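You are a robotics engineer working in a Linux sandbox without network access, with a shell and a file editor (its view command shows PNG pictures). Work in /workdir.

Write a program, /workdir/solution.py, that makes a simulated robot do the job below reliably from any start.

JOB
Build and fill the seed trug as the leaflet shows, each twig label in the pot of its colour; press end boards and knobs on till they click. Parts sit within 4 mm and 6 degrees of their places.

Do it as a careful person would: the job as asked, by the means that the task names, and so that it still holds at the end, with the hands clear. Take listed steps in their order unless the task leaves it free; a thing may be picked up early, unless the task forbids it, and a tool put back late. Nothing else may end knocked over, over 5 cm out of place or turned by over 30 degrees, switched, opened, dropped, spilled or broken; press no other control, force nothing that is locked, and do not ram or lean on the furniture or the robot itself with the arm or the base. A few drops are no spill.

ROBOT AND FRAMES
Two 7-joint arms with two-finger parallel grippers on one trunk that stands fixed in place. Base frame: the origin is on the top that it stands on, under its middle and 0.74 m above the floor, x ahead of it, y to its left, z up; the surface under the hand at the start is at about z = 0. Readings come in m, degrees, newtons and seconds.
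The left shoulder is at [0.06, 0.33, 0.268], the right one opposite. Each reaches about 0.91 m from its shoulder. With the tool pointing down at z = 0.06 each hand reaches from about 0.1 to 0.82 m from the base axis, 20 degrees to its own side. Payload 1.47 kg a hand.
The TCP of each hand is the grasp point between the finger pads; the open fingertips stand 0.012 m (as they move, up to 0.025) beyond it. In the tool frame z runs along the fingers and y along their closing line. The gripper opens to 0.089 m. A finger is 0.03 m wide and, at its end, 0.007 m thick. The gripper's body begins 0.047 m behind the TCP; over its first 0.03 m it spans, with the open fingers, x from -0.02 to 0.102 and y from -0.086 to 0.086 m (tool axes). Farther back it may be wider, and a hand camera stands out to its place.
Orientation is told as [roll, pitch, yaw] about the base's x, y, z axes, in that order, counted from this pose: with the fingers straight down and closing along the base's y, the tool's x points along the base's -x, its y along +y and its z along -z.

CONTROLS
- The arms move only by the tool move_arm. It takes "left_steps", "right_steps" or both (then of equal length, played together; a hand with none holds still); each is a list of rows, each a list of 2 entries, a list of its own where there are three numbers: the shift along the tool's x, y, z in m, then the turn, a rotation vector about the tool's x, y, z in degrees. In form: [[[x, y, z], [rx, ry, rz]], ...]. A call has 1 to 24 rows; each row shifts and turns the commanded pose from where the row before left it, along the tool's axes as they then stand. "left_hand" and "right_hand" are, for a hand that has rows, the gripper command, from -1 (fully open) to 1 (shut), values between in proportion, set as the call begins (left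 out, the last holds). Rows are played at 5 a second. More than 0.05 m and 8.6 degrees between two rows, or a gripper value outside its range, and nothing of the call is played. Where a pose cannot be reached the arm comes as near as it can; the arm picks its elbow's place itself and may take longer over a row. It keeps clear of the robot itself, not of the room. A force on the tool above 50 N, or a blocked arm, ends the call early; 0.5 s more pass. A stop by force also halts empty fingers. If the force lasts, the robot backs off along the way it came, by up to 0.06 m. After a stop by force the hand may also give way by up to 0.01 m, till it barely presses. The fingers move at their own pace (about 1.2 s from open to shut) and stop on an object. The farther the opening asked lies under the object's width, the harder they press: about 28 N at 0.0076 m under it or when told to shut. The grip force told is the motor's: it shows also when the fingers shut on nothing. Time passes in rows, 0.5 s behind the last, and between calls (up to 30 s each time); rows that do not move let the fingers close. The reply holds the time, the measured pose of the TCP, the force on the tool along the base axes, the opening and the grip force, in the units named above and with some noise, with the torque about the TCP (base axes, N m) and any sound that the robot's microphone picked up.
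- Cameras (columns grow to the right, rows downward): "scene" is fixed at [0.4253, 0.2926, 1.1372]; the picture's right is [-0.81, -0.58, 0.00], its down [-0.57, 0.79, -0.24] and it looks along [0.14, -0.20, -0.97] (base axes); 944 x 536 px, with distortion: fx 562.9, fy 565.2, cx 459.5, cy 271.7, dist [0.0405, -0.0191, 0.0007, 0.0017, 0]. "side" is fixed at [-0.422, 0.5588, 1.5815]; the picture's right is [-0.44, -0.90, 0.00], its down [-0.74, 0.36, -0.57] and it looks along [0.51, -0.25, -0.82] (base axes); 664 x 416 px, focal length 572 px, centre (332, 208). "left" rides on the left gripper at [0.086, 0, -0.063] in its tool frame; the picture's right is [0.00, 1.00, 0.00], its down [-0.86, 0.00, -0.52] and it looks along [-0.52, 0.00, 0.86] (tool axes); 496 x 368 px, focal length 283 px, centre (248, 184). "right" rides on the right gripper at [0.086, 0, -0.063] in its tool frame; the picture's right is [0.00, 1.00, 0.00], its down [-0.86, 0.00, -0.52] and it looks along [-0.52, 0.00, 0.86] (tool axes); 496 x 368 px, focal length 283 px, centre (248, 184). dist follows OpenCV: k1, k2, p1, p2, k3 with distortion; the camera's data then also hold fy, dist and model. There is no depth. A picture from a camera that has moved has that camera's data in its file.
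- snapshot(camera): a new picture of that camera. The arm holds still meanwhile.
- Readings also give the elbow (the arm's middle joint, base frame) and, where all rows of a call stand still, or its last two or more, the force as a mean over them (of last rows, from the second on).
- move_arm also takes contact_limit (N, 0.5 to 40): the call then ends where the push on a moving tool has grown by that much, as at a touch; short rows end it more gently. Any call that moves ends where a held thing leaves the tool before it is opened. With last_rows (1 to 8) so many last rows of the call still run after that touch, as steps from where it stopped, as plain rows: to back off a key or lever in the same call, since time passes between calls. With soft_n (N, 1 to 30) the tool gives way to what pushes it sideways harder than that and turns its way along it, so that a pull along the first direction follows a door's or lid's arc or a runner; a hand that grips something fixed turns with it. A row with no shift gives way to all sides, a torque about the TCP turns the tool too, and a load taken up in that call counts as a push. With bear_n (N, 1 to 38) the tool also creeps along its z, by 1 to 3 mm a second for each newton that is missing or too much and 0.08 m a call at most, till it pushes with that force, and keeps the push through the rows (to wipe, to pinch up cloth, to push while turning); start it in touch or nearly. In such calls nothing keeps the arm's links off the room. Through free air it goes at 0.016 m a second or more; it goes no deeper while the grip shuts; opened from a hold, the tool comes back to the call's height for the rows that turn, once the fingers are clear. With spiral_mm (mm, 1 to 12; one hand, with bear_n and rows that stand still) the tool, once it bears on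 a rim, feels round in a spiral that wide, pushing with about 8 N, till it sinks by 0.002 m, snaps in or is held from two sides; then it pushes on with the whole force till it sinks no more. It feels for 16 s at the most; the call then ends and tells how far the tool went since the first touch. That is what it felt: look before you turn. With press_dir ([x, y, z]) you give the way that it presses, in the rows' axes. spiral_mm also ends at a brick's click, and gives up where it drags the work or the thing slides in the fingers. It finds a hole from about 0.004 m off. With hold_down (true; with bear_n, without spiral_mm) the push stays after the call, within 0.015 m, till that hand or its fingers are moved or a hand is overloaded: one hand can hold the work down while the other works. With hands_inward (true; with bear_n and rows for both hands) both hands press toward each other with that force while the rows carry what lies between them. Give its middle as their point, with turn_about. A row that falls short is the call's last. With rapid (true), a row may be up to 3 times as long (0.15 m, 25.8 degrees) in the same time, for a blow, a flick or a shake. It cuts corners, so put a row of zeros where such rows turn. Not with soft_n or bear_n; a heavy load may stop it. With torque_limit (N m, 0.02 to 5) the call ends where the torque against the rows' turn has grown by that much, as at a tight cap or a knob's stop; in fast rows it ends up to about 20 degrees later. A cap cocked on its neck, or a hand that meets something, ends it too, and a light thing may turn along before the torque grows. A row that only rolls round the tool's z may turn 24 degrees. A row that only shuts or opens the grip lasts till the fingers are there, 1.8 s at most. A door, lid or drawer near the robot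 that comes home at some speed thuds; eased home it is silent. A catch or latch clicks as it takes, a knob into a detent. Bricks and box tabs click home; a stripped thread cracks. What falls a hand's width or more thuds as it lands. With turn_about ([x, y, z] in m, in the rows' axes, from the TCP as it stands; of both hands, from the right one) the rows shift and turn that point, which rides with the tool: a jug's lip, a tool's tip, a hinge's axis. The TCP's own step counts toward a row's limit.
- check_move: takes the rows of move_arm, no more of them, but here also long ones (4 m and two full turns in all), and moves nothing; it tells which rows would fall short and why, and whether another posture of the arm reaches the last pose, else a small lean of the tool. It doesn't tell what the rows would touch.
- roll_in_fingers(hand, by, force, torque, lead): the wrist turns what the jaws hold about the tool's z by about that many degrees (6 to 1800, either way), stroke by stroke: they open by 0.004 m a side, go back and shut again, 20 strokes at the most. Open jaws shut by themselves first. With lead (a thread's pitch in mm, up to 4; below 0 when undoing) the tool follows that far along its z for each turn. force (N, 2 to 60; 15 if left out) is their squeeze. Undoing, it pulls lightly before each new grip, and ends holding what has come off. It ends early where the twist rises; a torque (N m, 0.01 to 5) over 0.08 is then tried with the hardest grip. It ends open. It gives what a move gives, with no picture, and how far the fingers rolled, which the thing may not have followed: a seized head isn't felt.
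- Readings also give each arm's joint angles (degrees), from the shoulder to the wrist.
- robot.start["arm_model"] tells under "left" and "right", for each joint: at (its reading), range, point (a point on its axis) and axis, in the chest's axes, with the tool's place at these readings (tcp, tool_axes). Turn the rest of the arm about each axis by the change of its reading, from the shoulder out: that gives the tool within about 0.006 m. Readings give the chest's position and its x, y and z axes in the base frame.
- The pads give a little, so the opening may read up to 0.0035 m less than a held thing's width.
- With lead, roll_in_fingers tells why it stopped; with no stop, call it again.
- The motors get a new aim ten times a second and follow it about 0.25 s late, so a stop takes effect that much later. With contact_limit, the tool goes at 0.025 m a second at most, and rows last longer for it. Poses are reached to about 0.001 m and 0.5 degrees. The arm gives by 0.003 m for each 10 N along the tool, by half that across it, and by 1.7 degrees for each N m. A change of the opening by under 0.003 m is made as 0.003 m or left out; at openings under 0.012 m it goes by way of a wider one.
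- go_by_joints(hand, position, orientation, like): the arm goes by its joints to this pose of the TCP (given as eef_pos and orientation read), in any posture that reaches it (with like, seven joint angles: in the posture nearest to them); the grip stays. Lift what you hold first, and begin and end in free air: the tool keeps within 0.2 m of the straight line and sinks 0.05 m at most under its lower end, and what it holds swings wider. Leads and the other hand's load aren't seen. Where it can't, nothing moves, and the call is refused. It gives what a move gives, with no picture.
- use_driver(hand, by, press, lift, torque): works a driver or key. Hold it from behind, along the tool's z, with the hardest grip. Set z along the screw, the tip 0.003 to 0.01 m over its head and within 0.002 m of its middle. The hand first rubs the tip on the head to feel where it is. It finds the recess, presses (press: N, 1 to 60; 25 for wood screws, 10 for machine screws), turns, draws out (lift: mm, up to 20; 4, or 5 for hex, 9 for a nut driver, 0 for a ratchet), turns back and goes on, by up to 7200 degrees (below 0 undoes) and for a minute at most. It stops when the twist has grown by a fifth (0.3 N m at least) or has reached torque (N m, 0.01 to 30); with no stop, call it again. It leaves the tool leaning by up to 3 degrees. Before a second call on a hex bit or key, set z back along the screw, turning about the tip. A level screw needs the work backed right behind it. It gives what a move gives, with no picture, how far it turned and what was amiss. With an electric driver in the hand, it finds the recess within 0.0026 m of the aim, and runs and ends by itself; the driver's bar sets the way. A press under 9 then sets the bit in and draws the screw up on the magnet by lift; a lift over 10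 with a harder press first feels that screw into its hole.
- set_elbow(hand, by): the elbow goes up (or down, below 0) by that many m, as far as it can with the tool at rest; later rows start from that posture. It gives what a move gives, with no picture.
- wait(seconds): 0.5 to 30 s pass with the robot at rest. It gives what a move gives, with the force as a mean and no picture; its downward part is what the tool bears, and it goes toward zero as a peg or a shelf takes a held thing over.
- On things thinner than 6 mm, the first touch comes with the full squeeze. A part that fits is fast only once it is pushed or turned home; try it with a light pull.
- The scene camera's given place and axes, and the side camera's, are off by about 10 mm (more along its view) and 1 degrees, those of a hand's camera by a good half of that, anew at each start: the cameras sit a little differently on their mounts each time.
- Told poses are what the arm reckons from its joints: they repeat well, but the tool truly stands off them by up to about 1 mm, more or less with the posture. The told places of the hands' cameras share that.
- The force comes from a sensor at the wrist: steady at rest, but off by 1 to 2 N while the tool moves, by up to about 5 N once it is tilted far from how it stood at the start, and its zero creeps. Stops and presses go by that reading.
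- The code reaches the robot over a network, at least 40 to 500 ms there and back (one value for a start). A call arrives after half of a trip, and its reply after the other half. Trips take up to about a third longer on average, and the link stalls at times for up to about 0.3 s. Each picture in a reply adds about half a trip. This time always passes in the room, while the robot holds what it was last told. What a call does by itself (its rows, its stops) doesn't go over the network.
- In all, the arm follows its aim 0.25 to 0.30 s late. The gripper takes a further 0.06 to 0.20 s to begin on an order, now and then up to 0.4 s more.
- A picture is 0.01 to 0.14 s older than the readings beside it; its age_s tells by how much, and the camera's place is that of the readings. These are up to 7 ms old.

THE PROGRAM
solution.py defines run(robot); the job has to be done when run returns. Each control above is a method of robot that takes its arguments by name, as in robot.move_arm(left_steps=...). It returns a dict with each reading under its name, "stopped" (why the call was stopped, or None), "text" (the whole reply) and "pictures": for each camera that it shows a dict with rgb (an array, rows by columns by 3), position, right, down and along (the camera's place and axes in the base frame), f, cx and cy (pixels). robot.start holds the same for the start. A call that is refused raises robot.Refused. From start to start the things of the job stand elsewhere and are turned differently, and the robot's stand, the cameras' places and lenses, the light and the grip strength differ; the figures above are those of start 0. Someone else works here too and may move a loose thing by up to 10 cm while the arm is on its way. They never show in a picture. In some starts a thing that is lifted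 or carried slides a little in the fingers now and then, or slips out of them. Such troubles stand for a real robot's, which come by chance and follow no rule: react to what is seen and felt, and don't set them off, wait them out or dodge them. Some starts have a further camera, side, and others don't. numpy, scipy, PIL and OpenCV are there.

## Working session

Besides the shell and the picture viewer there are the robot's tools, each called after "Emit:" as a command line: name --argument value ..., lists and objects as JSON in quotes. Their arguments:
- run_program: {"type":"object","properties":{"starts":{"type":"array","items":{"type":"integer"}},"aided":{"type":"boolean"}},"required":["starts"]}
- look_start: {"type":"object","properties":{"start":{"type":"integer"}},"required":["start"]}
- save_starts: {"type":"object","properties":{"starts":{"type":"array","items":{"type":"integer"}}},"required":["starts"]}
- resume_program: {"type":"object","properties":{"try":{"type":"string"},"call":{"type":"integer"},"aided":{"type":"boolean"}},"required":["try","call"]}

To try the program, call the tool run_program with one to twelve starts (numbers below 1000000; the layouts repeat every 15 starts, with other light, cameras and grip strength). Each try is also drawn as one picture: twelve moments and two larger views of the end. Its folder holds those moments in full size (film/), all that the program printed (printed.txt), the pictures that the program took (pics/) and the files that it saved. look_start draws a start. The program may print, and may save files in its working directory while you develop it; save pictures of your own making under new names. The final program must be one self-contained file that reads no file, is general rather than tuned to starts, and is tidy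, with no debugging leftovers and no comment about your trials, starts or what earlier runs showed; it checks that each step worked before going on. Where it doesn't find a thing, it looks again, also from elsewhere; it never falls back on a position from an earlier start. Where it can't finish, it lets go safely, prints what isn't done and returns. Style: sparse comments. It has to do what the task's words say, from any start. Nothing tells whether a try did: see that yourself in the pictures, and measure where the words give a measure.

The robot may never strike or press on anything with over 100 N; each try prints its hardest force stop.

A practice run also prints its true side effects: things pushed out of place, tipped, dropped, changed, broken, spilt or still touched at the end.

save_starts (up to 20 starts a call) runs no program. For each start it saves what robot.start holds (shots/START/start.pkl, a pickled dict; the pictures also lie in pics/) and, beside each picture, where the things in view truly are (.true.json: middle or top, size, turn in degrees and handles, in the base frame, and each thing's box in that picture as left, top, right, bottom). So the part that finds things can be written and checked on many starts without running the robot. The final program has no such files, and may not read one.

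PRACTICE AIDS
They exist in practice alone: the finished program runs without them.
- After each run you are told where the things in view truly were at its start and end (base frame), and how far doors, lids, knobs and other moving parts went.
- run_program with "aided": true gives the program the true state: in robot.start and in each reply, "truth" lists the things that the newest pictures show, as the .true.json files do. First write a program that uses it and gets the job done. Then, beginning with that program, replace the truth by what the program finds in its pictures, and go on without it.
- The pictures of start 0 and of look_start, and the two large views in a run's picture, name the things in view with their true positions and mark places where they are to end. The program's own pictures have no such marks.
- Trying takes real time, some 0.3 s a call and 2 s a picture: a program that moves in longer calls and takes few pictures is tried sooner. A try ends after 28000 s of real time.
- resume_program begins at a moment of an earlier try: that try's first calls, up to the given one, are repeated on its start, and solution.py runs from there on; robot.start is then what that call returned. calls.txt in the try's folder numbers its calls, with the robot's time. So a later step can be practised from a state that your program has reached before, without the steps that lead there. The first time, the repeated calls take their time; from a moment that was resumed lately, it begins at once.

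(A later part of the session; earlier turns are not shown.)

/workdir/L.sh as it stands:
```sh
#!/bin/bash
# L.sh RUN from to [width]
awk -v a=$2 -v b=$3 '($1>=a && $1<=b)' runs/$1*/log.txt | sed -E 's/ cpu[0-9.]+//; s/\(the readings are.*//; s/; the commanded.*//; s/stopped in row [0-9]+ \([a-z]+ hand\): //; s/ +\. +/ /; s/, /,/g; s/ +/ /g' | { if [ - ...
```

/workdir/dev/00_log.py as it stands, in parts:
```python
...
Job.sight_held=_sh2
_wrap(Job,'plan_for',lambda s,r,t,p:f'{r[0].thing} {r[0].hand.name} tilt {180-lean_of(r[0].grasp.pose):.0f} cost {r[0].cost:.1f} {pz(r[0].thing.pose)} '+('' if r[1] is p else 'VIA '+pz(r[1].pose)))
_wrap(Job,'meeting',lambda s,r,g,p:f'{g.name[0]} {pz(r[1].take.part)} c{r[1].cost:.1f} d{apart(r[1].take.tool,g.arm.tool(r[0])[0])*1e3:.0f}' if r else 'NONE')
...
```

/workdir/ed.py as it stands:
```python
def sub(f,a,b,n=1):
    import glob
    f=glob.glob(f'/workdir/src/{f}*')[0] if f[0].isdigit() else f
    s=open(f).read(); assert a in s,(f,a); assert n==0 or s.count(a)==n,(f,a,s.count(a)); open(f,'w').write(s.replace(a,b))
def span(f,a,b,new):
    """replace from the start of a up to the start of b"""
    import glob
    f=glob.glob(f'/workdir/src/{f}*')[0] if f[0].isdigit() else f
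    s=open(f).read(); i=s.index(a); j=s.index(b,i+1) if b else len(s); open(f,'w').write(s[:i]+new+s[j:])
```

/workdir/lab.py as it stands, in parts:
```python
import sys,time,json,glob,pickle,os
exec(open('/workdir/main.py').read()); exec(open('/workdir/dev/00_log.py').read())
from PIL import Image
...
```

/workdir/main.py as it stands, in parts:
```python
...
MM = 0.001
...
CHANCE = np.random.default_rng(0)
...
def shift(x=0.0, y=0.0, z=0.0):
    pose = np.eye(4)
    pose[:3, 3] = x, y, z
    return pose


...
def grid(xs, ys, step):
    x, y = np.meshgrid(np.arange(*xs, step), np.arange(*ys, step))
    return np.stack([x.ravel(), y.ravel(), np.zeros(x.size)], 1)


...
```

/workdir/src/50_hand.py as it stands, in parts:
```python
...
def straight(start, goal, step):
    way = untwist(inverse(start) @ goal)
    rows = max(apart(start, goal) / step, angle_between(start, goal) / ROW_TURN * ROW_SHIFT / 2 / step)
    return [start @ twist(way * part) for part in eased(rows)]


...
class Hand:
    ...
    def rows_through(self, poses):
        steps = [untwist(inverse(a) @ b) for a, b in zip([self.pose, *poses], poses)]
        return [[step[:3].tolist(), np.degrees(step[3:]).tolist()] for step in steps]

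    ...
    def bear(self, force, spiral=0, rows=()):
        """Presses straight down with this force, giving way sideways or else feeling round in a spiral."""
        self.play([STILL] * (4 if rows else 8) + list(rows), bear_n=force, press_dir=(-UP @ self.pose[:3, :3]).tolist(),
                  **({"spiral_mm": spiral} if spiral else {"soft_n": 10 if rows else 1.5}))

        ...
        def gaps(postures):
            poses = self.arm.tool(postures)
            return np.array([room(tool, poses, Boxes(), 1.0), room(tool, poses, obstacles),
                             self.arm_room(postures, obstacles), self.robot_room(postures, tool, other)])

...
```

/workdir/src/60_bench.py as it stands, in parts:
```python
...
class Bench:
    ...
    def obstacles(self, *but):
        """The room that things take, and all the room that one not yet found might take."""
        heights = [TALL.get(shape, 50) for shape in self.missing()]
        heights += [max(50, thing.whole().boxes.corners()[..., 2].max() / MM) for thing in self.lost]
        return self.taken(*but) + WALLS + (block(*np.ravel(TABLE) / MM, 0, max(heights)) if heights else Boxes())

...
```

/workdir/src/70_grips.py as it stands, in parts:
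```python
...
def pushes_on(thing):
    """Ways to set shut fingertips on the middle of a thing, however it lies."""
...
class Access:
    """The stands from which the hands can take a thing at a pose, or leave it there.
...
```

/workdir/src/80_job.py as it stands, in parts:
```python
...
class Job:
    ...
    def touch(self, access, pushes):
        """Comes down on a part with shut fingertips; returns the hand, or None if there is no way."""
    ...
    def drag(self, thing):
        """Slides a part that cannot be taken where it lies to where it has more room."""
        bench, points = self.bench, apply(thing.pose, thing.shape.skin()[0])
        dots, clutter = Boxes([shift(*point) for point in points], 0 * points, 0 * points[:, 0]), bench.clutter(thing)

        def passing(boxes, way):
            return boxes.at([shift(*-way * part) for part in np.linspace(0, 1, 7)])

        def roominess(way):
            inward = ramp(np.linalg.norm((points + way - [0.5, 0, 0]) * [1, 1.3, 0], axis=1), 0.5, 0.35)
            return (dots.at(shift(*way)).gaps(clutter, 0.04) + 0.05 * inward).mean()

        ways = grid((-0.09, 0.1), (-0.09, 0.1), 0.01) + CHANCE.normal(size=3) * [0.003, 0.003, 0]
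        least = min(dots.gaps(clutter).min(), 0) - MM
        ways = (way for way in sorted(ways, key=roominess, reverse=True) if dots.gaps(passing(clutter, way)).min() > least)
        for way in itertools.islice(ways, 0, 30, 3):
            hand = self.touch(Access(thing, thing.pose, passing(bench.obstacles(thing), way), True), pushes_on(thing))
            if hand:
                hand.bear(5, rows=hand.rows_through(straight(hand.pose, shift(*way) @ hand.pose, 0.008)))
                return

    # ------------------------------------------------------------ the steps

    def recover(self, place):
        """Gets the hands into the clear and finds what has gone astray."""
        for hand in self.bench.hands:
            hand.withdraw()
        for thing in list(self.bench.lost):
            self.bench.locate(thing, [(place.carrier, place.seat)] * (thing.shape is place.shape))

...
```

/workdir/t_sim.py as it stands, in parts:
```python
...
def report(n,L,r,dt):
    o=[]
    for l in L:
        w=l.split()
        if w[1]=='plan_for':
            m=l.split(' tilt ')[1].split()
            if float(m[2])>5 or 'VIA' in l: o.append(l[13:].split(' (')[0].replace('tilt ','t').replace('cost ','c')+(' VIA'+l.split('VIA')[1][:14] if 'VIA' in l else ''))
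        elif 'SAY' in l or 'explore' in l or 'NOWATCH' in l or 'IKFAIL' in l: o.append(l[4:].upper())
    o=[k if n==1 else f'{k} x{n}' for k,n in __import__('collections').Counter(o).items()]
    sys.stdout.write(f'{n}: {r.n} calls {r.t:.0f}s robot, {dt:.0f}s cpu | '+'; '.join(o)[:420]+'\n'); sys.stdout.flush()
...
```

```bash
cd /workdir && python3 - <<'E'
from ed import *
span('80','''        ways = grid((-0.09, 0.1), (-0.09, 0.1), 0.01) + CHANCE''','''    # ------------------------------------------------------------ the steps''','''        least, pushes = min(dots.gaps(clutter).min(), 0) - MM, pushes_on(thing)
        ways = sorted(grid((-0.09, 0.1), (-0.09, 0.1), 0.01), key=roominess, reverse=True)
        for way in [way for way in ways if dots.gaps(passing(clutter, way)).min() > least][:30:3]:
            hand = self.touch(Access(thing, thing.pose, passing(bench.obstacles(thing), way), True), pushes)
            if hand:
                return hand.bear(5, rows=hand.rows_through(straight(hand.pose, shift(*way) @ hand.pose, 0.008)))

''')
sub('dev/00_log.py',"lambda s,r,t,p:f'{r[0].thing}","lambda s,r,t,p:'NONE' if not r else f'{r[0].thing}")
E
sed -i "s/if w\[1\]=='plan_for':/if w[1]=='plan_for' and 'NONE' not in l:/" t_sim.py; ./build.sh; cat mkresume.py dev/resume.py; ./L.sh 032_start4 196 212 120; ./L.sh 032_start13 186 202 120
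```

```text
"""mkresume.py RUN logcall(a picture) -> dev/resume.py ; prints the call for resume_program"""
import sys,glob,pickle,base64,zlib,re
d=glob.glob(f'/workdir/runs/{sys.argv[1]}*')[0]; c=int(sys.argv[2]); snaps,_=pickle.load(open(d+'/snaps.pkl','rb'))
c=max(k for k in snaps if k<=c); F=snaps[c][1]; ST0=pickle.load(open('/workdir/shots/0/start.pkl','rb'))
F['state']['arm_model']=ST0['arm_model']
ref=sum(1 for l in open(d+'/log.txt') if 'REFUSED' in l and int(l.split()[0])<=c)
open('/workdir/dev/resume.py','w').write('''
import base64 as _b64, zlib as _zl
_F=_pickle.loads(_zl.decompress(_b64.b64decode(%r)))
_B0=Bench.__init__
def _B1(s,r):
    r.start=dict(_F['state']); _B0(s,r); _thaw(s,_F); s.survey=lambda:None
    for h in s.hands: h.way_out=None
Bench.__init__=_B1
_prep=_Job.prepare
def _prep2(s):
    _prep(s)
    for st in s.steps:
        t=[t for t in s.bench.all_of(st.shape) if st.fits(t) and t.colour==st.colour and t.carrier]
        if t: st.thing,st.loose=t[0],False
    s.fetch_early=lambda:None
_Job.prepare=_prep2
'''%base64.b64encode(zlib.compress(pickle.dumps(F))).decode())
L=[l for l in open(d+'/log.txt') if l.split() and l.split()[0].isdigit()]; allref=sum('REFUSED' in l for l in L)
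off=len(open(d+'/calls.txt').read().strip().split('\n'))-(int(L[-1].split()[0])-allref)
print(d.split('/')[-1],'call',c-ref+off,'log',c,'off',off)

import base64 as _b64, zlib as _zl
_F=_pickle.loads(_zl.decompress(_b64.b64decode('eJzNnXlcjd36/3dKopDITJmTKZWk0r1T7AaSmUy7YWvQPCljUhQbqY0QklLmihLRnSlFEZIiSmhQlDkUv93krM8653mO53z/+fX6vr6np32/Xeta17CuNdxr+0vt/iTiNP+sE6kIpb3sHVzsPEVLRSoqwvYrnFxdPUTCni7ezm5+Y5fbuHoIxjp7O3k5WHl4WPmJhHLLPQQ2ri6eXh7eNl6icJGwffOTImEHF9uWR8JFZpwgkaGEtWiLaLZIxUzCTMpMarPIvoOwva2Xn5ugCWq3QlsUEtzyuaRQQk9kbm5u+kv80/z/zDheIusQQ3+lqE6Dfv6qZWWtt765tWUWM87PWeGphimbd7pB+3ZZGcN5NdjgoXAWOze7amWD+Lkb/adtyIxfyATlRdzo5RLBxIpuFc4bbspW5unfXHJqIXPh4LRP4ucYZ9leCvrD1BnO3/7UMSJxM4QcUXOblor/Q0XYwUlgtcJJ4CWyl7bv2KSmvSwq2V3cbOPOadwv4ubYh/QbtfatPWvsdN+vvEaFvTdqf7/op2XMrHEdv4x+a89MGvflxGfxc3nsnG8HppkwPxNjFC3XP2Q3FITvjtIdyVbKZp+8aGDCzLAPn/9L3OyDA6uC9o7gsn/SbPveRKs7url6Kbs5WXkJ/rbdCS/i5HcH1rB9GkNGu8o8Yzdo8e690Z3Dvu4ezl/mWM3siTqn7SHzjAlQjj/b9JzBoCuhObF67Efj6q8HSteyCw+l7c7OMmMP3L0VOWWiOWuocM1SbD6Gl9KFvVAe8EfdDe2WEbjYKntY2az822bvHb4xyaqhllFRnPqqve0hdtnt0ey5mYtYv8e59cdzyphspyOF320OMeNiRONtxc8V1K323P9JmVU/m+f64XUGGzZz+qKPSxYxClfZLb6lisw56cLVjeJmb/g8ptd3/xL9f97dTc22drXysP3bdn/kt3i1couXM2NbvbsgZWLAU/1yps2rH5c1ezlzq9W7V5fEZfbZFcFUtXr1yRYvZ1Javbsk7WHZAIftf9jdZpzmRttr/V1TK1qb2hqQjEZrU7Xu7vjSvXMJM6+1qa9am3q9talzaweWDZofwVS0NrU1IH8H4slNC6q53f5hU4UdPcWu/N/94rKqhZ/sxVpGQWfTxFX3MliZyP5nxy/WZB0TDfW3heQx780Mj4v/zqRVtA9pem7M9ioD65ChTL3+61lV/CT2yiX/Vw/z1ZnvQ4r1os+PZKO+BpQ0heHl1cNiOloN/udhKNXU7r9tcqsrsF1aE16bS+jctUlW+A8J73ZrP98QTXp5UjH1d8Krb+3vNpf4fqWvRW+50H/oEhZ/0tQOrU3VbG2qYrZ6xoyXZYxka1PnUU1NOLzMbfCFODautallrU1NbW2qX+JpmyDDf9hUobS9lYut09+nN/VDgXOelNeyswo+K3aTPc+6B84RTSrQYNOCd8mudHnDvDqenyQve55ZlN13ZdNz6jU7fftW9mSWDFS0TY+6zq5reHjPcZImmxR8b+ylw/LMI7PFr5v84YJIIqziZPt/nt7knKysBU7K9q5OtgKPv236/MSatN3i1DWod5XL5h0HGdXCeTXhetOY3HuL5t06fp9RtEnuO3THQban7sXMXeLnhkwftzW/vRVrE1ybz747wiy2tiufO96Y3Sd3f2DdEz5zcJJx43dx01ffH3Fo1BXFf+7K7Zub/j+1mc/odtQLzvzLNv+QDriXaHf0L9u8Pk7Yea67158N3tJ+Aicn11Uis07i6sZeSijtaWPlZOUhLkHs5bEIse/x7yWIoUyR9oWh28xTuKLN4qfs1zVDmv8FklJLvKbfBmwxlNLUZNnm/9zS9Ad/Q5n9gsx3iwxucYlnMryLSMSn4gsicS57j+WNv0gipQueksipwKeIfMxgYitcNpGIxYkcEnn1rgiRq1MqTq7XvEIi/Pf5JGJ+pBQR4fNVrP6OTBKxZ0EXt5FViAxZU9DlQlEBqF91nURM595E5HSowWLv5DegvlcBiWQmpCFywXbIR5ONZ0gkSqGMRAJvvEXkZeS8sMZBhSQSMfICiUhMz0HEbPw3+R+eIEV5BkhZPZlSfx+zYqjZ8QoSWaibQiJHYzIpKQ+vsP1CbpNI3SgwpW9eBSJ8c94eC29A5C3vkcihwS8QsVwa+9FN6zKJuLnlk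si21ZT1u450/358BSDy0fdJpKdcDSIHJyvLVW8B568zv0Mi7fivEFlhHGnVc2oxiagtyyORa3UvqXgxCg3sVXEe7CINunRZTMXLzyNX9ZwGvQBEr4RE9CeWI2Ioc+saUw9SQotB/ZqBlF30l+RuizV/C85/ERyGr0whXdd6J5qgFF9Uf7/ha0QeqpbUuxVAvNQHlIKPHSujQuxY7PDez1LB+hHVJPL2XQnlY93G5506AabMe3uJRIK/HUXks/+QDoOTQYpvj3ckMr+OUj8qvGxaltQDcJjQK5Bh0o4h8sY+MXKAcSzkseK7JFK6n3KYKMmx6+341yFdnL1KIp96XEFk3ckoRd40kFJ6BOyScJSyy5M1KfFV7fNAFy44zEGt54iEH0i4orY+ChBN8OQCayoqr29Tq16YmU8ilapnSYS3mdLFZeO39RnrQErqO0gXb9UpKUVKivdEHUpJxN//IomcaMxCpHfQIOshUjEQLyGQ+RWN89oQQVMJ6vm/VBiBKtp+9sfu/GWFMWfy4FHL86L/ssKwHHN0z5LZf1phuHl7uIkrz5YKo1lNi8c7subfYUk1n/cazRD/GWA8nsH+T2p3OFMCxsS5phokcpvlIhKiumCE9RkYeSNUtUjEa7kpIts1DVTNfm6DuDg9lkTmbtRExDrivfmCHyDl/FVtEjl/2QiR8lUHLtXJgfudmD2JREQ6MxE586Kowe4zZHiLcSNJZLrdSEQuJfT8MeHqRxLZsRI6WcGA6uSI78JP5zfAYH3q9URQ/5AxIgfkbw8cEQS599VwdRKpKzNEJI917XxgZzCJaC7RJBE9ZarHGo7KukT2qiYRrqoKiSRYqCPy+XS1ZTcfKQPiGUuJESSy58U4RDovfCNrqwEx7mYPuizUoqzvZ71gc9hTqFV6n1ckkUJ+V0QuDMspdDUGKcJsfdBlGqW+w+v1ujtUv8A44qVEIqPjBiPCux8u6/MjmURigkBK5eypiEi96Dpgyc99JDLYFDz5UIkeIr/WTRkrq7AfCo/BeiQSb8dDZMz453qKiIjugVtGzJqIyLSwa+vCCu+QyBf5YSQSvGICIh8/2AwfKsyBWiV+EIlwfg6hnL84u+xKPEjZ3EWVRLRWU9bXNP4+Q5b7GByGNxgCWWIYItdGGgZ7f4CSQEUeMswU39/x8r9n+PLg/V6m1nl/meGTPK9tlpv01xne9NxFJYHGH2b49qvsHbwgwX9V2u88Xf8mDH3jZpHjGMdtWDp0zPIlt8yrer4Gi/ktgpIkdgYisQGanIuhnyFb5y8EKUo8RH6sUVa0WPoIqpj1y0hEvpSS8qvHi1S1BmvQJWkKiXCLzBExW+C5RlAkAl3e8kgkqsIYkexy8Z/175NIgvJsKHv5XET6jZJI7p3+DOYWYaag/rpBiOwIHcTrufMTiXB2ziQR5cShiHTz9fwRtwQKUvkf5iRS99gCkQ+m8wqN3l0FXerB+hYyixE5FLnnqcnkXdBj1XNJJGO7ISKv7mTtqxgZCtZ/bgF2iaM6WXXKmjIB9wOof98QpKRT6h93OXPgTS8FchjxNwRTZnzRRGS6Xc3K9QtwsHI2gU7uPhmR/g53pNfskCSlWLSbAcij+YgE3B5RenZwEugy2RZ8rHE2Ilc+zG1XzK2FdLVLH5zfXBGR7UGrjipURYMuDgtASspMRAZz/F8WbQQfC5Xkkkhe1gBERh7td1vhM0jhXLYEU16Yi0jI98UDLE52JHuMU2QAk56n/REp49kp9kEp/KUQ+/4HZyFiY8B5EPpWhpQSGg+6yEtSukweFP5yTiMEckZXPeix11MRGaUuVOOuyIIQ278UfOw+5cnn1dSujXkKUvhFuhD7r6l4uX3RpeJtAUwTo7T5oL7ddESOfLv++nUNDFZq2hCVfHfK+qbOS04Uz7gHc74AyJb+03TakP99fNvQGHGK//7BX45vX49bl1088tfrupqT8uKde/zh+CbpIbAlR7fNsxtWeQRnQ1C4RZJjuH+vUOwWp18SIvkzkHnUvONIxEhRhMgD1v3GKd1AEokemUgiUSuPImItLJj/sScgtytOk4jxIqphO5M/aQznvyKRwMwkmCRNPYiIg0y+9/pyWDf1jU0lkdBXRxAZIW2reR6R51svkoh9PSVln2hu/2F65SQi0fUIlJY2gYiUhoWU9Fp7jERMq6KhTtTdjsg3Ni21ZDgU40MvnSURudooRKIyVZe20wcplj9Bim061bC1H+ZFuUyEOtF44XESuXF6ByIikYDzyRIWqDKiz5AId5A/IgOWaTyMfxsP9fuiYECMeyGip/H4wOphUEJs04JOfmW0H5HHww+7TL0DUnrMWQvOv1wOkZI7BxyeRNWQyKfsvTCvMjiHiMyJqnUjoyFXn/D0h2llpw9XAElXn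3rtwA9YOpp6/ACJ+B6hdHnlO2lD9n6Q8iDThUSU5Sgp1nvGWFi1h3KoMuYgiQg1T1HlUL8nucKfF0jE69B26GSVeEQeKXl+3l92GmZvczygx8YlUYP71Q4z+02D9M4R7YQZzwmqGI6cutS7SA6m+3XT15BIpNVFRCwibXvVTHgCPtbeHaz/XorKMJUeBV4pMCJkZYFbCn0iEJmVkXFzvRL4WF3ZVrCLSioi+0eq1+tpAbJ69WZISrGnKee/9HKRCSKf7FaQSMZmypQl27Kr3l2DWbV9+mMYqcP2oMM4mk1eVfIRp5WlW8Atu9+jSu52JzpkHwEpwTs7QsPcqRBTlP28SNoLlsdC3UJIhP8+AZH7+vr62jonSUTJ/wSJ9FhFZZiYIU/CZ8+ChasPFoDUCWMQMfaZ9aRxKEgJCj0GSanjSER0111Wuf4SZoIBU+PB+iVUIPsaRFhXjdsNq7O7HWDgq49D5E5M5u26sYAEu3iBLvGJiGwIHzZqr+lhEsn5Am5pfPrE/7226eKx95WP/6O/rG2WlbbTt+v017XNALZ8vM9nzz+cu9t5CAQuZHUz/JEM594p2Bhb2OVlOulZb9Rx2Zo5fiVJfgU47Kku3VniP9cWT0dEQk3OeWHJNxK5JNWeREbPMUJkea/9iRtmCiGSTnUkkRvzJiPSXkPlgE4PQAKj5UnEZ7AeImr+u/1yf72H4q5PAan+3LNjEOGpLNMefwtWjVNXDCelhDJmiNzx6yH3OBOQHZ2USOTQ0amILH1gfr8sHtZzo/zzyIZJ3VJF5FODtGHjrDhIVy+fkYgxbcrLi3stKhi+F1Y7vupPJv5TjzcJkc79d4w17gFS6nqXkFJ6S01AJLV84+ZxBjCM2B9qR6rvG8YgMun93WUjc2HyGjNPikSkVk5BZG9opvTR+DBYh3DoRyKRZ+Yjcsk0Y8fxX3ehtu0uSyLXpvMQuZrl0Gf7gyMksl6jG4lMCzNHJMcwkuMeByWk1GJlEincOBeR7p2ebfQ5BosKhfuqyE42uqaJyFNDdRf+QlgBj3KBQI7ooYGIUGHs9O08GKxiOBBil6oou6T03NVRty8gZds6gV3CDKgQM7mwVOMibjN4dyGR/MtLERl/KWONmhMkJYsZjaQuGQ1Uw1YdmNYu+grMqucOVoDY7zqzDfnfs3V0+e7+27sW/mW2PtHz6L4enlF/ma0lpzZeWl/wh9laytrJGxZaj0nYX/DjgJJqVafJfol63bp/2NYvW3ZM+BUWC+tmeeVFJHJq/2tEXLvffTqzO4Tr2q8QrjEhDYikTIw7ddMaTsrkX0gmpVRmP0ZksRF74Xx1EYmo75QkpfDVKSnJi26NWKEDZc+rUQ9JKYEDPyNy/cEwjkPPPVAn36iB4W1iLSITnmoaSMkBUjnjI4lwe1Yi0vHllTn9qyDCI05eJBFtuSeI+A8sfr90Iiwaq60uJRG12leIfPx6o15RGhDu0ackkmdfh0hYp0Px3W6Fk0i9YjWJxD96h8i5W2oqYzIBebUHMq/MhC+I3MhJ+jqrTxCsNDLfYODZRTXM3/Ds3mBFQCxWVYIuXT8iMptzVdmxLyBRFp9IpC7uDSIHGqVdl6yAdRipxxAvlYY5iJwf8GXd22AwZcLNMJCy5BIiL7tY2n6bBUjde0AsuGmIZOo03J7bF45WqQWyJCJzPQ+Rs7/2PvM8BENCsQw4f4J7ISKxW46f0fgMm2+cUgixUo4Eblh9jxxxzPQShFjvdYWkFN+M5ygl7vpp/V/hsHYhevuIRIZufIHIVMVR3651ggxj0fELiZRueouIt1pP49Fb4cSf9rcbJFIfQ4XY3qIykdUryDCh6q/Bx4KrqWzpedyUq54BBYEcSEn1pTr5Yqd9Gx/ehVVTzmzIMPY7KV1+jVc7pNsASHBQLQxvu2oQCVA/v81vZhrEftBXElm4kNKlpmbQVEtjWIaqOQelbcxIypSbemjGOvUC9etXvScRt9dUVO6IXDr4oB10skoedHLUq5eIjN4VZr5NCaRod/4Jdqn8gcjPg1OUMhJfQgV58h5ky/EliORGfnoailIiBkJS4gupzP+A0bOK1YDVUftHd0gkv/gpIvfdY7eE68NcKKMnlOkq228jkqesq6aqBAhfIgOypft9RPpMWLxp8b2D0MmRUA/JnKB67OLykm8vCxJBl9tQpud1oXRZtmBqpmYxSHl1ENJFsAM1vI7p4BHFkYRFlQzZt5D6NKicvGu2FndBNpwrTH0WA/OH/BuIfFLeldQHpRTKfwAfe0KNYod3H5i3aSGcoTDamQpR6U7ZpYFrtHGOGqTx6ZlvAKn5HZVNFaRQ0s31799fUF37fHqPulpGwoRjl1RxllWyvlDRSdCDzftQ2sNN9gEz8adpSmLFWUZnqS7T9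Jz58ehEt5pxbJ3ii9m1b+6w+yJVglfO681EH3w7s2zSOObyXs93TUfsax1jyodo9PqjKtLxlwSH03pUvbWMvML98M1roB/0Z69D5LpW6Y7F2DlvO/dcZ5DsCZtWzzNJJG95NGVoqVGydWsDoPL0TIbVsyFbEVm9+G0/dlw6jKR+fcgll/6PeuGAdbJHp6qsS46gy+qNpBT+TV2qjExz2DXXHxCLs4DI37RCZH3VwBHRpTYwu7gGxyGNjx1GZG38XQnXazAsnhoHuuSMGIC6BHS6EZKb1IWcwuWvhUNM6n3VEFmhx9XwqYUw91HrBQd/1Dojovp6vKZFPazQ+mweSiLXLJUR2dTju5pWI0g5z+8BumyWRcRm1/5CUREcYRt4BM5wbS0ZgYjls0md0ofA4TIZSRlYcPORRCTI9Zf3mmRI8nWXRpGImw51JIdTm/9xTsopcMtbnWFNm0cN8Y/2GeZoXgQpz8vGkEie5GiU4pf93GUUIka74ODPgyJVRKJ916oPNcGhpP0EEnmznTqR9M1QeYfSCNhrWD8drH+5gLKLz5meE7x6gxTzI2D9Q8xwRDY814v7qQQHPPI1epPI95ruiBxKq+n2ZloCTO5C4KjUeQXqQNarl+HVwo5wwqF06kASmV82EBGX4AlrHjAgJbTnEFg6XjcUEZ1N+9zTK1NIZOjdfrBybt0HkfnVj59tuATbRknzu5GI2gZpRMaf3Xq0dwlsTtW7ScH2xMQs9DHJkY5jn8jB1qRUsQSJzF3bHqXMYE95D5V7TiKdItuTSOoFqozc6Wua5rkNDt6kDO0Eu5ldqfFaafw0+8ZBcPbAdyBsT/AjqQUE9tGQ7apRIKVuLqgfWf6dKu/9Zsce6g+61J+AhiWk/USEf+SmXfEVOD0dKDuARArzqR7bEPtDXaIrLIYEd68n03hUIjW1V9UY4bKxNyAZdZCU6oWNiBR+rTHdgojKrS+klHpXagatNM/qEz8RQqzeH3RJGUO55dx07ZzOZuD8eU+hx0rnUeV9Y/pQufJ9IKVwQncS0ektj1LOj51QraMH066EVHnwZHrJ5dXGwg3Cm1tgqmINnRxvn4rIuPPZHLdUQM679SWlRNzei8g1kd6RyaWrSUT57nNSirbuLURmqt3um14CiPzsX9CwCKok5hgVJI27DkfX+UNB/f25nbDHlnGrH6/xAl1K1WGsjFlzgSwjHfNlOJy/qyJ/2aU6fWh6b9y/5v1xd2dWJVpHXvP5MHa9ZLsCw4wXjOo1+2VP3J2ZRcMvDm16rqFMZoPuPQPm/cQpkeOX3GQ2Kn2cfyhyGKPYb9hl3XwDtpjVPd5UReqoTuS/5uj9WRX5rj1dRQ4okewXXALruqFv6sh6WW8gtdvy+amPWeE1WDx/cLoDOcN4VUGt6x4oDq9YNRw27gK7wjqZZchYRD52P7KZiYAdCoun9SQybQoXka9HbLtY6hyFZY+aJBLpEdENkfh7Zr+iL8J45T8jF+bKmmqIbFwfYKAr2Aqp1OIaifRP+ZEOyBeTrDJWC5C1qadIJCu5GhHdxp5DPJJgAW96x2iYXz58jMhUF6v+Ed3gYMiNyhckolNBbTZ1fmmoVzuuEooCdZj5hb7SQqThLV9DNQFOnMvFdiWtX6lrjIg5u/tWcDogarmw7BGaoIvI9NHP1LciknfwO4kYpVPIs8QSmWIVKG9lymE5KvgHtXWSZtJwQDNpPQwLautJxFZIHUCQ3Lb8eiQfnN9pXT6JLCnoh1I8Okx5YP0AXqnKmlQOaxjvqE6eXLm9NOEIpJ/UiQkkor2lChuWFvdh5ehx/rDg3S0EFopW5iFyYY9cR1PltSQijN0Obrk+FxFDT+EFhY1wNEBlL0yvQy2pdHHhl0hb0w9O3vUeOJR0mFQvByr2jz6RqXUFRPs8bAL2f2GHiLyNpW5VJnTyZVtYV14RPByReYGrJb9ffkciC7tcIhHRxb6IdMrM+jXpXQ9ybue0M45EHPv0QERR5PwhrvgpLKsP+kUi6bbUJmC2+t7cxyNgncwnFhbvI2ZQm+aRUu9Dqy9sh6T0YBss4RwbhIhfvxOedp8g8wdmTiKlOI4KQuTVLfeQtH2AGLvOJJHbewMROazsNFkUCNXKwkMSYEqvOYiceeRSuwiHJI53FqnLp0VUvBT5OpgNWAtSjPaCFPv31H7uq2WPcxvlYdaVrwiLkTKF2ojc+DLdaetEKNb8+8PWfPHqiYi8X6054uATmKhZdIRAnv5VCZHrQyNHRgwFKb7XywAppHbz43ZejzhRBRt3ogc3YTWu5zBEjn970+38eqi781fuIREtR8r5bw1XLTftAi+IRDUEgScPUqZ8LL9zqex+kJKXBGNlnYDKlg3jdo2K1IeFDdHLSMj8RpSUTU/V71cPgjM+y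oonSCTHmELU5626fcoJdsBHe0PqM2VGIBL15q6p2hIYkoI9oMcsCigpQyWEWaMl4WRC6LDdJOJ7RhER10GST++6wL4l/+1BEvFfTklZmzZXsX4rLN739oZtW4vIwYjsmP9x5Wx7kCLfPwJW4k9Q1l/Mj9KbchakLMyB1Bc6lzJlt0/Og9kx4JZcFvZhogXUURYPNrqTqywgxdfAYSInUIP4OrdfKxntzVCqK0FxFfmCSheCG1HJSbqA+JaCjwUGUQeZLi9bMn+iFCAqrD3UlhupTvbssml8MiJRVxaBj/GpTl7kdtJ8mytsEPHHZ5PIJVkdRKK3dTjpvRmQ3hXgMNPyKYcJnDaS+VQD1UVGwOwrpPVX/y4U/2hyM0SPZ7ygtpaRC+zXx2pWAsv1vBf8ILk78+vZ6n1f0x8zx8/e/s6flcCMWHiR1/RcH0kD1mZub+aFXRf5pTK3GU79wme7tBVZJcOfA3tL92IVw0c1NE1u2qmPymoIG/xnt9CsxplNe51IOXmDQ1BD3UsiJ4pfT27GjrHcIzfJqAYWiPlCePe/dDN1+Mi386OXGfmwTJAwGV4YLz3lhMj6ad2T8nLwBMD0NBKJ8dmAyNTDyVGj4mBDl++ZQSIhaUcQGa3sMPBqLuyax++CF/mNnlFXuPQM2ZKQQr029vU8ifj/cEEk1mvBl5NV8CZ11rR0EvFasxWRUarDu2gbg5T4CakkYi9N9Zj/4aBUmY/foccWw+0i2Xv2ITKg2sn8QBAUEdqb4AqXEr08Kvj6vlt25RKclPUdCtsDqaeTqZEn7uwlI1OQkuoO9xg8fnYOkREyEzkb5mN1YwjXnixzTaR06XK1yD8RTgDIZ8JlEfKB7ojIDLV6fVkK9ufqw2CnJ+xaFDVL+7FTzrUfbLYZB4GPlSieROSStHvph2UwGQotiCWRuukbEbFqvJg+OD4Ecs9KuFko0S2EkqKSZPomEZZv4tOgx163z6BMKUx7+CkZVnu1DwByRjYMkWNv93mknAUpWU/gsohZ86j7JVYNs3TRrAf1626ALpzynYg8ceh69wJKUXEAh3nQnpIi6MtkxyzH6eNzuFsm6MdBRErXf+3DHoNVjfjLEJXPnlAN6zn9ZbjBeNi0q5QCXTYLqWtPPJeNDguXAincw+BjFj5UJ1cc7ybtcw3OTER0RynbKSm9o+cw1zOOw8TuEfTY+7UHqCKim03wfXcoIqLOwo0cs9ftR0SjS6Py92SQIl9/m0Sin1BIteLcmZopcIwvQwjpYvhnKsREc+bNrdwPqS/vRxaJlG2NRuRO2Gi3Hqa4OzL1Fonsm70FkTH3g+0WbMZLb44BcuLxaUSUEhcWfJsHGyqlS26QiPTiU4j47Osz8+gM3IF7dpNEDmUfRsRIchCrexQuVsrjwFVUK04fQqTy8cjRXl4gJUEfGvbULx6Rb0YH73fKuwZ2MblMIq9OU7q4VUpp2p6APctKQ3BLe7dYRBIyq/vOvAxLFPVxYH2bYZT6P1zPZreXgaMJHDfosZRpMYjcG5e7g2+QC7qsBkQ55QwiwW/fxpzpjqcYcyAqX+RTunRIYmukZkJpX7cMkEOnLiEisTJP9gJK0fYCT57zjfLkTxbxvSd2QClKEJVvWEoXzQN+h6ssYEkv9TrcXlXZ9TIifKdfTxN2QU520wMfyzNbR62d2JZ12z4JpGTdgouVbg6iAvn1ZaPZPTRAfTUfKEhGh/gjEtSnazsHHTikHzENHEYijUrj1sflRq7pBAlW+TBI0WugYt8y3U9kMRGkGKeDlDkTqUqp72texxccyJa+blD1id5sQyRP32iJjiQsTqe2h+G1SovKyWPzEq7k1IGUUj+ok7lTqHjx1FpS1AulqOlAHssYTaWLr8KM/csHwZHz+GCIffc3CYg4a4+50G0mZBgLP+jkuIhNiNgrjFigaQG7GfHe4Mm5BXv+0fwpcbXVlM6faxmjMxtDu/qcYHh7Ju44vFaDeXN15dIVZ6sZm47cYPHf2W6SQy2bnltnfXj28/Ly9Ala214GHchkCvXdy5w2aLB3jk44E5LyIN1aRq+yaf60aevmkbNuj/yzzSEzKXpzqGKvBzdkpgep6M8PjuQumNumPHx1Tr+hQsSVWEUi6nXw6pz9Zm1cU1ZRez/u0RRfGK7veZMIZ+h3lNLxg8L1HBNw86I1YSSS2l+F2oNRKdi998caEglLBCnaXu0QMbt4t7vNWlco1jbtIJEIM+paACnZom/z1gPSXWM3iVhspq4EWfDrRc58RGzyd5FIqZkuIqO+Gx78srYMemxFOIkYj3FEhCO7vt+TSritYqXdPmiYPPXmoLNjEJ+XDcO1vYsAGnbdG5Gxi3Ne3uXAMYNTi+Bldl8p6pXGX76xjgGKIEW6qxOJhN70RGTeq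p99Bk2BS9oCJoCUhJnHEJkSa/I5QB6kGG2Dlw1lNlM9pvdupdvRr7CwUlxmRyK9kwWInBcI/efchjVlHQbeguTWUvtJV/peXxI4Cg5R31APAOcftxYRv0mNQSG7QIpjwmESEaVS71qenbIhdehBQAr04Q1omZnUS6Dli3THB8jgW/Y7IF6iil0RSdm1/+mWRbAB6Zm7h0SGiijrr560pj7sNqyRDQ1eBz72g3LLqv3lvXgH4WW/ELtDJFKXexKR6IuHbAzuw95YSkd4mT1Y+gwiFietR5wafo5EZs46CalvImXKQsazvewjWOt32igkkfjzlFsOE13cq70dSo9jknAvQc5zypQN5cb9ZpiAW/bMhqS08AJlymXBC45sCwYpJlvh7gtfVerChCn1Itfll2GeOnRSKHhyAIW4Tv4cHtAD5qkZnwIhKmdTdyxs2PpUe3kwlOp9LUQkMjpgDyKBoWMH3n4HOwoNp0BKhg7lMF2dUybk9IEdhU/u4JZOH6h7PMZ6fgs/VADOr98hCKxvGYRIt8nfBr5fCnbJMY0gETXuLkSqE3pu6psHUjRvgpSoaxsRaX/sS+rE4bDe5pa5n0Qq3ShdrC9Ul/dJhBmkSS9wfqdnVCd/31gc2XMEXGWQdWIDifj3X4XIKmW/EUrxICX6EZiytCEckYzt1xZY+0K8bHm1CTy5NgARnWM5nXfvBh/roAoDX7EedVuIwoaY5CJnuAO19z5PMKUeNb7czBkwvTgBpAzmwiCufSUMkQnv3syb+Bnurjv5GdL46CmbELHsOfOOthF48pPO4DA9rKgbNtZaG00TKsA0XcUckPwU6k6SPrMfCrP3wnzomTJYn9Ofcstk/wWaGT8hXcxdCKWCtpIQERFf//W+oyCFMwsaFlW4G5FJft0OH0HEYw5I6X+B8mSXKu7KSwvBLQVOoEvUTMoul30rZ8Vow7oO/6oNlD0aOykpkYN9ZqiDFHmNbSQSM5DKY+30Vl8K2Q6erCwDdbJMHGWXxTPfXfHcBa9ppCwA9XMmUbeFXG+3s3xKwyUSOd+wCnLyczop3TljmxcAUtYvBrssyT6OiEnU2tmNPyFeFpZDgm0woqT43Ame0mHeThLJfQRSRLaUKb8PcU/Mng7WLxRBTnbTpDo5qtf5wNlzQcp8IURlnuAAIoMyVwQctT8B1l8K1UWlIlXBbk4eWLbVCDZn/LDmr/P87TB/NLe7nMd+lj9Xy2QbxM0z9b/KLO1XaZ89bBAb4vLKXL7gIaOTMMZQ/Hf2vCDiW9NzQVOlL3Xs1J0pTDYzXcfJYHIUBZk3TAYzFomfrJMXyLH5Cxu/Nc3t5pRm7bf89Ievj7yXpud2F/oZDAqJgonawhc+5L6h2+DW9zza+oZ1CndPljgL6Wc+HDIpnZmByLd+mUccE91JxN96Pon4r01HpJPp0u2XDKBYUxkyF6TEJiKiG127qd0AMJrXNHh3k9+fekM093GUs7KlGwyku41IJNTpCKVLRi8J77mA8G8tJpGIqycRuXPnYOnXgXCXBUfagUQ4my4gwq+oLx4yH86ked2Gkwm+IdSpc5PACYrDRPbQyesZEok6vhOR++NviTJDASncrw3WNxMi8qKdXbnHObiGUz4Hzgwox1OvrXea2sNhmT/MU3ubwYFMvrAAkUEnXjh0eAerhDK3YGu+MisXESVn434+lbBxVRMCZ2xGS1LvglhtkvgYEgb7Q3o+sGk+XZvq5LQRn3V1PkOO1/TZSSLaJ6lXik+HjlUpXA1SLh8IB/V7UPGioHIkrS4VtmFKr8GZATcO5fyFWqc5S/1BikWHXeBjM68hcrSPgeNoTci+3JH7yQMAKv6bETHPGmD20RjedXZaDlK0828i0q1GoN91CkjR/twfTJlCvW6lpTAl4pYAvxIj/hyJZDRSL/zFbeie62cM6quZmJGIfEQspX6IkpnFd0AKu84jkUD904hYZ8tmfrwHB2Z8/bVIZO74o4h0GR/S9Ww+XJntL9+f7GRu/22IcHKKIhbHA8IpnZpG9sabdVTDvDhFWllwInH00sNkw7gX7yKyQ2Hmoh0VYJcaC7j8xFa59dWQNuSwFDtE+wbUql52cOh3obwMIpNzasqmIhL6E25lqXejDt2be3V2DjsH693aHgdIXVT6Um8DCFc+Vt2qBTs3Kic2QIhtoqJyaqfcJceEICWh1B3y2LLzlJR2PS67FsPqkdN9OFsrs4VKF5dP1Sad9oDj6xyNStL6peevIFJxMKpkiCq+N3lLQEqpC6QCOSfySoj2ApiphA4OAPVfXEXk9rolRzw1YeNKZTYfkK5UUuoV5Db/vS28ubswfDKMyGf2I9LhRKj5ch0oFSovLyCRU9fPIeLic7UuQgt2COr6gl24A6kLGDhb0+NeusA2T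OWNiSRiEeqByNbDp9ectgIpqbnBMLzyqFHMYEzWwYABMLW1j3YEtzQ5gcg9hfWaCjdhDqFcD9kyogPlyTVKfovmLYZ3DfmWnUmkcPouRHgNwsB+XWE6GJgA9Zi2HKVLaYcbIfND4aCsWi/IlsZj4hE51Z5nldgNpIweDQVJqmQmIimG0QpTy8DHhF/9wZO7UVFZMWp5QwpKEUVsJJGEHpQU9XUWY7aYwGZPfTGcR3VbmkRVfT4qnYrHQOrzD4Oi18Kciv0PKxb7nO8DiLLFHBLprUUh/VT3DngQCxtXUeo7SCQvjkXkmNpZr1Nz4Qgr/+pssEtsDCKdZRJ3SySAFOU0UD/h4kVEznZTLZu9HdIFx9aFRLJOnkXk7qEVK4cwoH6euiWJfHpC6WLotWrmt89wyIOfrwOefJTysevrTlqnoJTKXkqgiwIV++ue+5y3z4WLMZQVoFKSdzlFpYsxMQs03kSC9Qc8gXOP66kQ+1Iw//2tXEAsFu0ikbpjv6X80XQwtWJGh6ENtcxrh3eXjzgfZubbZ3u5NnZlr6YXeYeYPWGy80dpi//OxtRYSDU9d39W1zHJk5SZfkdnTxvjns7UK4XfvPpDnqlW9pTKf6/EOvR9+b15q88gN987Q+fPpoNykvR0MMp24w5Hd7zK5wncZi4vMQanytHnf04/dxuvjTCAu+z5DHUze+zKCMWNEfAilPINuJiec04PkYHS7+5Jd4YDlpxquDJeOZxCvj1Yy9tTDIOPxYepJJI3ht5RyzX+2nkwrHn5f8MvP9iqg4hKZ6mMfpdAStRSuM08o5Da6Rx0ZnhHiQy47zXjBXxhQKkqdQP4o5gHaboDQH1/B7ibu3QbdRfnLN2Ie8vi4J5CrhOoz5lLfZHDpv0aElbbIDHIjwRThk5QR2TK5E1+i3ZAj0XZT4eGXZ6EyLCZX54NGAtzCP4SMxLhHqQatrK/gb/dAg5c5X8JHCZPldro5YyXf3B/xkaQkgn3v3PHUlL2Kr8NPjkKkNAiQJRLKed3iDI9mHQTDotytUB9fp/hiAT0jnu+XBo2rvhboZOjTAcj0iiRd1JZGxpW2gg+pnZ9AiVF7cAUNhhegvSvh+9LsBipjMiI8lnxlpOwxxRACl91PCIPfu1687ULDNf+D0GK2oU+iMiaKF68kohnmEtAfX99SkpOWHX37ybgMFFyaP1Iyi6jxplMP/4QvsmgNAmvv586BZGCUYkqPu4QlcpOoH7euiGIiA77mr+7eQMCOQWszzlFxcvtut46ke9gR83iNPQYdzjlMNWFe/poVMHxiyh3N5Dy2IbyZCWjT2YGXmAXZfx6lSl8RMLdJ07fPVgevpWBxe8XebkAkfINR7ZdXoKn8mwhJ+dlUgizPs7ybhIce87rAN9kENXRFJGiKK2JrkvxhOEwaFhpPfWVJBpeqSuVcKczYeccQH5S8XL3vW62E0rJ0AMfUzZYhIj98rydnEy85EIdvvaGM8wAkX3L3q1rtIWdTmXM/HVWlC4pblfvXOkJO9D+afAFG6Fh1Bc5BG4fUNBODaTU7UMpx6hOjpHP2ufKhW1LTs1iGMViFiIytXZM/gslQCy24Ii8nfrqi6xJ1yPej8OjwrbwNR5uziaIDH/y9leGAkjJ2wcjMrerESIdzpbMyE6EDRK+M+ii9pZS/wFHIyhVBvaH3OSgky3sqSM+SsHFmccXwqtjbnOMoVLqQ5U9AZqzV5p/gUopygwcpq6M6rHAs9F3HUZCeVsXZgR2WU59V0rgUadMz3p44YU7D93yOnWb/ISev4a4n4fUJ28IVV/Ue6q6+NKfv/icGlTECVpLoJPrpyFifmGDh+d9OK+jdhgKktAUKsE6v5dqd+4JLmpuxu8WSqWqi4S4xftnqTyEQJ4wDXSJpewSuC2ozusqHORzC0O7jKR8LMVELf/YIpDCHwXW55hQo1j/HQGnRt8BKaUj8ZtyAqge87k1QfvpNHh9wz8crM+PpQaL6zmFeeooRfkKOH/UcyopNfY67z5uTwn0WAzYxWKvKlX2WL3UCxfC+QOLfLBLVL0VIprp0e09+8Er4xxNUJ+/gwqxwm8f1aVcQErCiPnQsMPUN35ZPA6rCudCtkxIgO/jyVOlYt/i+K7hzFd8FSViJQTykWVUvDwduOfdO0DcIu3BlN2oge9GWWBpzBuYWIUesIbUZzmPKq2/BSWtRcTfVQDqB1JD0vPSRTmK0nhU2BzU5++hvlmqcXlFyc8AqGH8J8FYyTlKOUy89ovVmYNhb8p/EFQXoexvT26+XE9qpYur9d/erjfnizFn+qdaZpV6z3knF59k7O23B05akJS+YqHmy5c2hcyDyMFNf2etNkxrfm5EZwlLX/Oi9JyaxDcHTa6zwzzUY87cO66/QCE0rHZTkX6YY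+Ovpvmw79ilZ67pNKb/0auDxLfAO7K9/n4CbxdWrf7wSy1j1SHLPHlSPBPZvl1sfUI7dthDn6hdnk+YaRnvlov/zjrrzGl+LsB8T7Z83y7sPs3iav2Ec+zUWjfLX/oSTLb+XtOCj10YiUGZP5saHKW8L1C1Vv6ffm29QChlY+XsKVrX1NtOghV/f5ehm6lwqrNYWGLHY5q9jTawH49W70nfGMBoj7GT2W1mz3beJsgLG7OB6de+z8gr4ue28Ixm7U6zYb7vHliU5zOEXf1y0G3dbQHsmeQ1Pt9VbdiKFQ9MYppuoVkpE8HtHPFnL2r+W/skg0R/8iX0IYZyWid3cA0Wibjxr/Zwm/6tzSJhew8HO/u/13rV2NDDpeJWjvPZGFn5cDFz8/MGGfvp3oxfqHRl3UcXVlteN2vZY0vWV/enpLv4uQW+Wo+Pnt7Cyh2WqX4S4MiynaTGRPG92c7jVxgpHt/CRNnX+y0QP7coQJb7RDn4z0z2n7R2LBE7m1ith2XB3LvHd3CvKYb9VsvTRuAi+Fu1Osy+kfdK3Iydl3krFPVXsh/3Ly9/sduV1WvfK02htwH79WqunlroSkZ1Ln/8FvFzCl9Pj7xdEsikZd5xNa0IZLQMipfPM3dlfiRPjAoqD2SXZJ722yR+7rnx2SVXDs76v6tVqRPOPRMfwXU3OdCqlrdQyl7gZCv2VqG0nYeVp1uT4wrbWws8vOxFPEa0+gXvTI81YuW9rLwEzT7dwdPL1c1NYCsyF0p5OTgLRDyud5994p/9Qrkmd18uEKxY7ubqKVoqUuExZc/G9T2cvorHpPask96emsZjMkbMnss/IRAI5ZufdvVwELiI/3EHV5dmgr24r/kf4zFtv2SsWJsj/skVCDs3E03/5+phI2gRkN32eFHrL23/gEDYtflxZ4GVizIBHEqdVR00MJXH5Kh8vrZzyUgem9fSfwKhbAvg6ixuUUtjzrQ93EaxgS090vav23k4uC1f5WDb3Fu7NKXemAoVWzVr7s7Wpv7WRtit+TNHVwcXL2UrFzsnQUtHcSfmNCvJ4+qc02j64TEPNVp+4S5s0+z3X8w8W3/RXtH8IxB2aul6J2vXVS1q5mxpuDgkOpLH5G105dg/FfKY0vHDq3zzf4q7sTlA0U5VL+d8vVvUi8ce3PtllGPFIx4Tn9/4MWVqtEDYreXxvzQU16il/3gZS7mtHdmlBfkLS7Wpwfy2lHzL87Sprrc9SJtBIJRrJQhbtVqGePq3rVr/fTDWGZWhsr6SvDb1/rO1FFo+/HdzDWsz1yy/1l4Y2WYc44+tv+i3GIfHndL6cMasnFZPlm01wb/sVaDw2LN3g4XYG1v6ncfkt7V+XPPDys2N8FS2cnJyXaVspezl7eGibGXt6u2l7GUvUPZydXUa4am8Wtl1RUsLXbmtVlnW5t5dbOwFnl7KYps7/LZiW/LgsapaZdX9DcfwmPsqwgrJs+I+7tTyvJVvi9LNzaxrffw31/aLAP61f3sOP/6358TpoKOVh7PYnrYCJ2LobPqtnVWLgbmzC1r6M0NN2Nqf0zaKe0jcTdxl3uJQVvnCy1Bp9hAlsV0im8Obl2Et3fwXgXhcEhtQ0KZJhqC0pQnc1l+aW5ixtLVh3KX+xF//87Mybc+uiPqvzy7IaHuW+3fPilvp1mTm3/3925cfDWxRDDr0v3189M05u6hvHXnME+PKuAHlB8TG/W74c8mu+y0fJ3s2f85jCs/O7Bw4Q4LHPIirPZg0pkvLx4Xy1jMevD8hjtyu3zx4UyfxmHs3pcTZxOGPPi6WnFa81CZYHMVW3bnmMcfFv1gGbQl/FiFWUsrK1+G3T/27V7B1pBLvPrfYlskbt2mN6RAdSsckl73bZ5bo8tj7R25nbFJw5bHvThVV6k9Z3PJxaWsQMm+SizOZHgo8NvuW37Fk2a7NH7OVq7uG7knbx2NeRJZ6f2kcLO7JlReF61WGttBlbR1T1dJvPNbwuKraPHWrlo9/x0zrX0l/lvZ0crBtiZyQlh+BUNLLxk1E9c7SHJv3Bso8Zn7T+HjpljgQmkJ5ORl1bf3BY+e0ydEgmvGvv/5+jmzl78hu++u/+lfg3VatiQPNUas3h9McaHNet0YTd3yTd83mZZiYif93Vg2Py1/W4mcZkxKOPu402V0cleOWNEUaL8PKoCWbO2q3/Dv/H0eZo8G/mvg7hti/D7G/+DhqTGnnfu4+PLZEPMpuO+UujoLmlHSm5eNzkV3SS2K4PPaZOKzmS/URe/H3Zvds+bigfHx9VOhYcdZ3GmzfMX83j8ldxxpvuBP2Rx8/2fRq2JlydR57e0Hc5mvDN/KYqy2hKNbQ9F8a/nuAMWSAsbW+TUPONB5za9CYVeN33kQN2dRbZQHcC/48trRJP7lzP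Ka6/Zzhva6mt3xcqtVNXPaY8ZhKTeebBdqbxc1ak/TzpvPSljaWp0WIeQMe86pVBfaB+MMl30+30K+tU86sm+/MYyrudlju+kCZx/Zt8VYcMP7lw79d13FOi4ZtweU4r9V9/71b2NDXfIOQidMFjgv+1Su/g+p3FKNhf8d2HdWG/9oyb/HP2P8HlosRqg==')))
_B0=Bench.__init__
def _B1(s,r):
    r.start=dict(_F['state']); _B0(s,r); _thaw(s,_F); s.survey=lambda:None
    for h in s.hands: h.way_out=None
Bench.__init__=_B1
_prep=_Job.prepare
def _prep2(s):
    _prep(s)
    for st in s.steps:
        t=[t for t in s.bench.all_of(st.shape) if st.fits(t) and t.colour==st.colour and t.carrier]
        if t: st.thing,st.loose=t[0],False
    s.fetch_early=lambda:None
_Job.prepare=_prep2
196 move r 11 t480 [478.5,-37.4,126.7] F [0.1,-0.4,0.5] w16.8 
197 PIC left
198 PIC right
198 FITS slat True [-0.1 0.4 0.8 | 1.2 0.0 0.2]
199 go_b l 0 t485 [394.9,306.4,410.4] F [0.5,-0.4,0.6] w88.8 miss1 
200 go_b l 0 t487 [213.4,30.5,410.7] F [0.3,0.0,0.2] w88.8 miss2 
201 go_b l 0 t490 [172.6,-81.6,259.3] F [0.6,-0.2,0.6] w88.8 miss1 
202 go_b l 0 t491 [171.9,-81.6,168.7] F [-0.2,-0.2,0.6] w88.8 miss1 
203 PIC left
204 move r 1 right=-1 t494 [478.4,-37.6,126.4] F [0.2,-0.4,0.2] w88.8 
205 go_b r 0 t496 [290.2,-206.6,179.3] F [-0.2,0.0,0.2] w88.8 miss1 
206 PIC right
206 find_again leaflet False (506.1 -298.7 -0.4 y-178.8 l0.1)
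206 find_again slat rack False (202.4 -94.1 0.0 y17.1 l0.1)
206 spot slat n2 0.87 (215.3 -141.6 24.5 y-166.2 l127.8) None
207 go_b l 0 t505 [172.7,-82.2,209.1] F [0.1,-0.2,0.5] w88.8 miss2 
208 go_b l 0 t508 [495.9,310.2,231.4] F [0.3,0.1,0.4] w88.8 miss0 
209 go_b l 0 t511 [224.7,697.4,276.2] F [0.2,-0.4,0.6] w88.8 miss4 
210 go_b r 0 t513 [246.5,-104.3,122.4] F [0.2,-0.2,0.3] w88.8 miss7 
211 PIC right
211 spot slat n3 0.87 (215.6 -141.2 24.2 y-166.2 l127.3) None
212 PIC right
212 find_again slat rack False (202.4 -94.1 0.0 y17.1 l0.1)
186 move r 1 right=0.62 t448 [598.4,-58.3,57.0] F [0.1,0.0,0.2] w16.8 
187 move r 11 t451 [598.4,-58.5,126.9] F [0.2,0.5,0.2] w16.8 
188 PIC left
189 PIC right
189 FITS slat True [-0.4 0.4 0.7 | 1.0 0.0 0.1]
190 move r 1 right=-1 t454 [598.1,-58.7,127.3] F [0.1,0.4,0.1] w88.8 
191 go_b r 0 t456 [597.7,-57.6,167.3] F [0.0,0.4,0.2] w88.8 miss0 
192 go_b r 0 t458 [288.5,-15.8,256.8] F [0.1,0.8,0.1] w88.8 miss2 
193 PIC right
194 go_b r 0 t462 [203.1,-16.3,178.9] F [0.5,0.6,-0.1] w88.8 miss0 
195 PIC right
195 spot slat n2 0.93 (283.6 14.5 4.0 y3.7 l90.0) None
196 go_b r 0 t472 [484.8,-344.6,367.1] F [0.8,0.5,-0.6] w88.8 miss1 
197 go_b r 0 t475 [222.9,-697.4,516.8] F [-0.1,0.6,0.8] w88.8 miss3 
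198 go_b r 0 t478 [224.2,-698.2,276.8] F [-0.5,0.5,0.7] w88.8 miss4 
199 go_b l 0 t481 [284.4,-60.1,352.7] F [0.0,-0.1,-0.7] w88.8 miss2 
200 go_b l 0 t483 [284.4,-60.0,112.6] F [-0.3,0.0,-0.6] w88.8 miss0 
201 PIC left
201 spot slat n3 0.95 (282.7 14.3 4.0 y3.7 l90.0) None
202 go_b l 0 t497 [354.5,53.9,258.9] F [0.0,0.0,0.2] w88.8 miss1 
```

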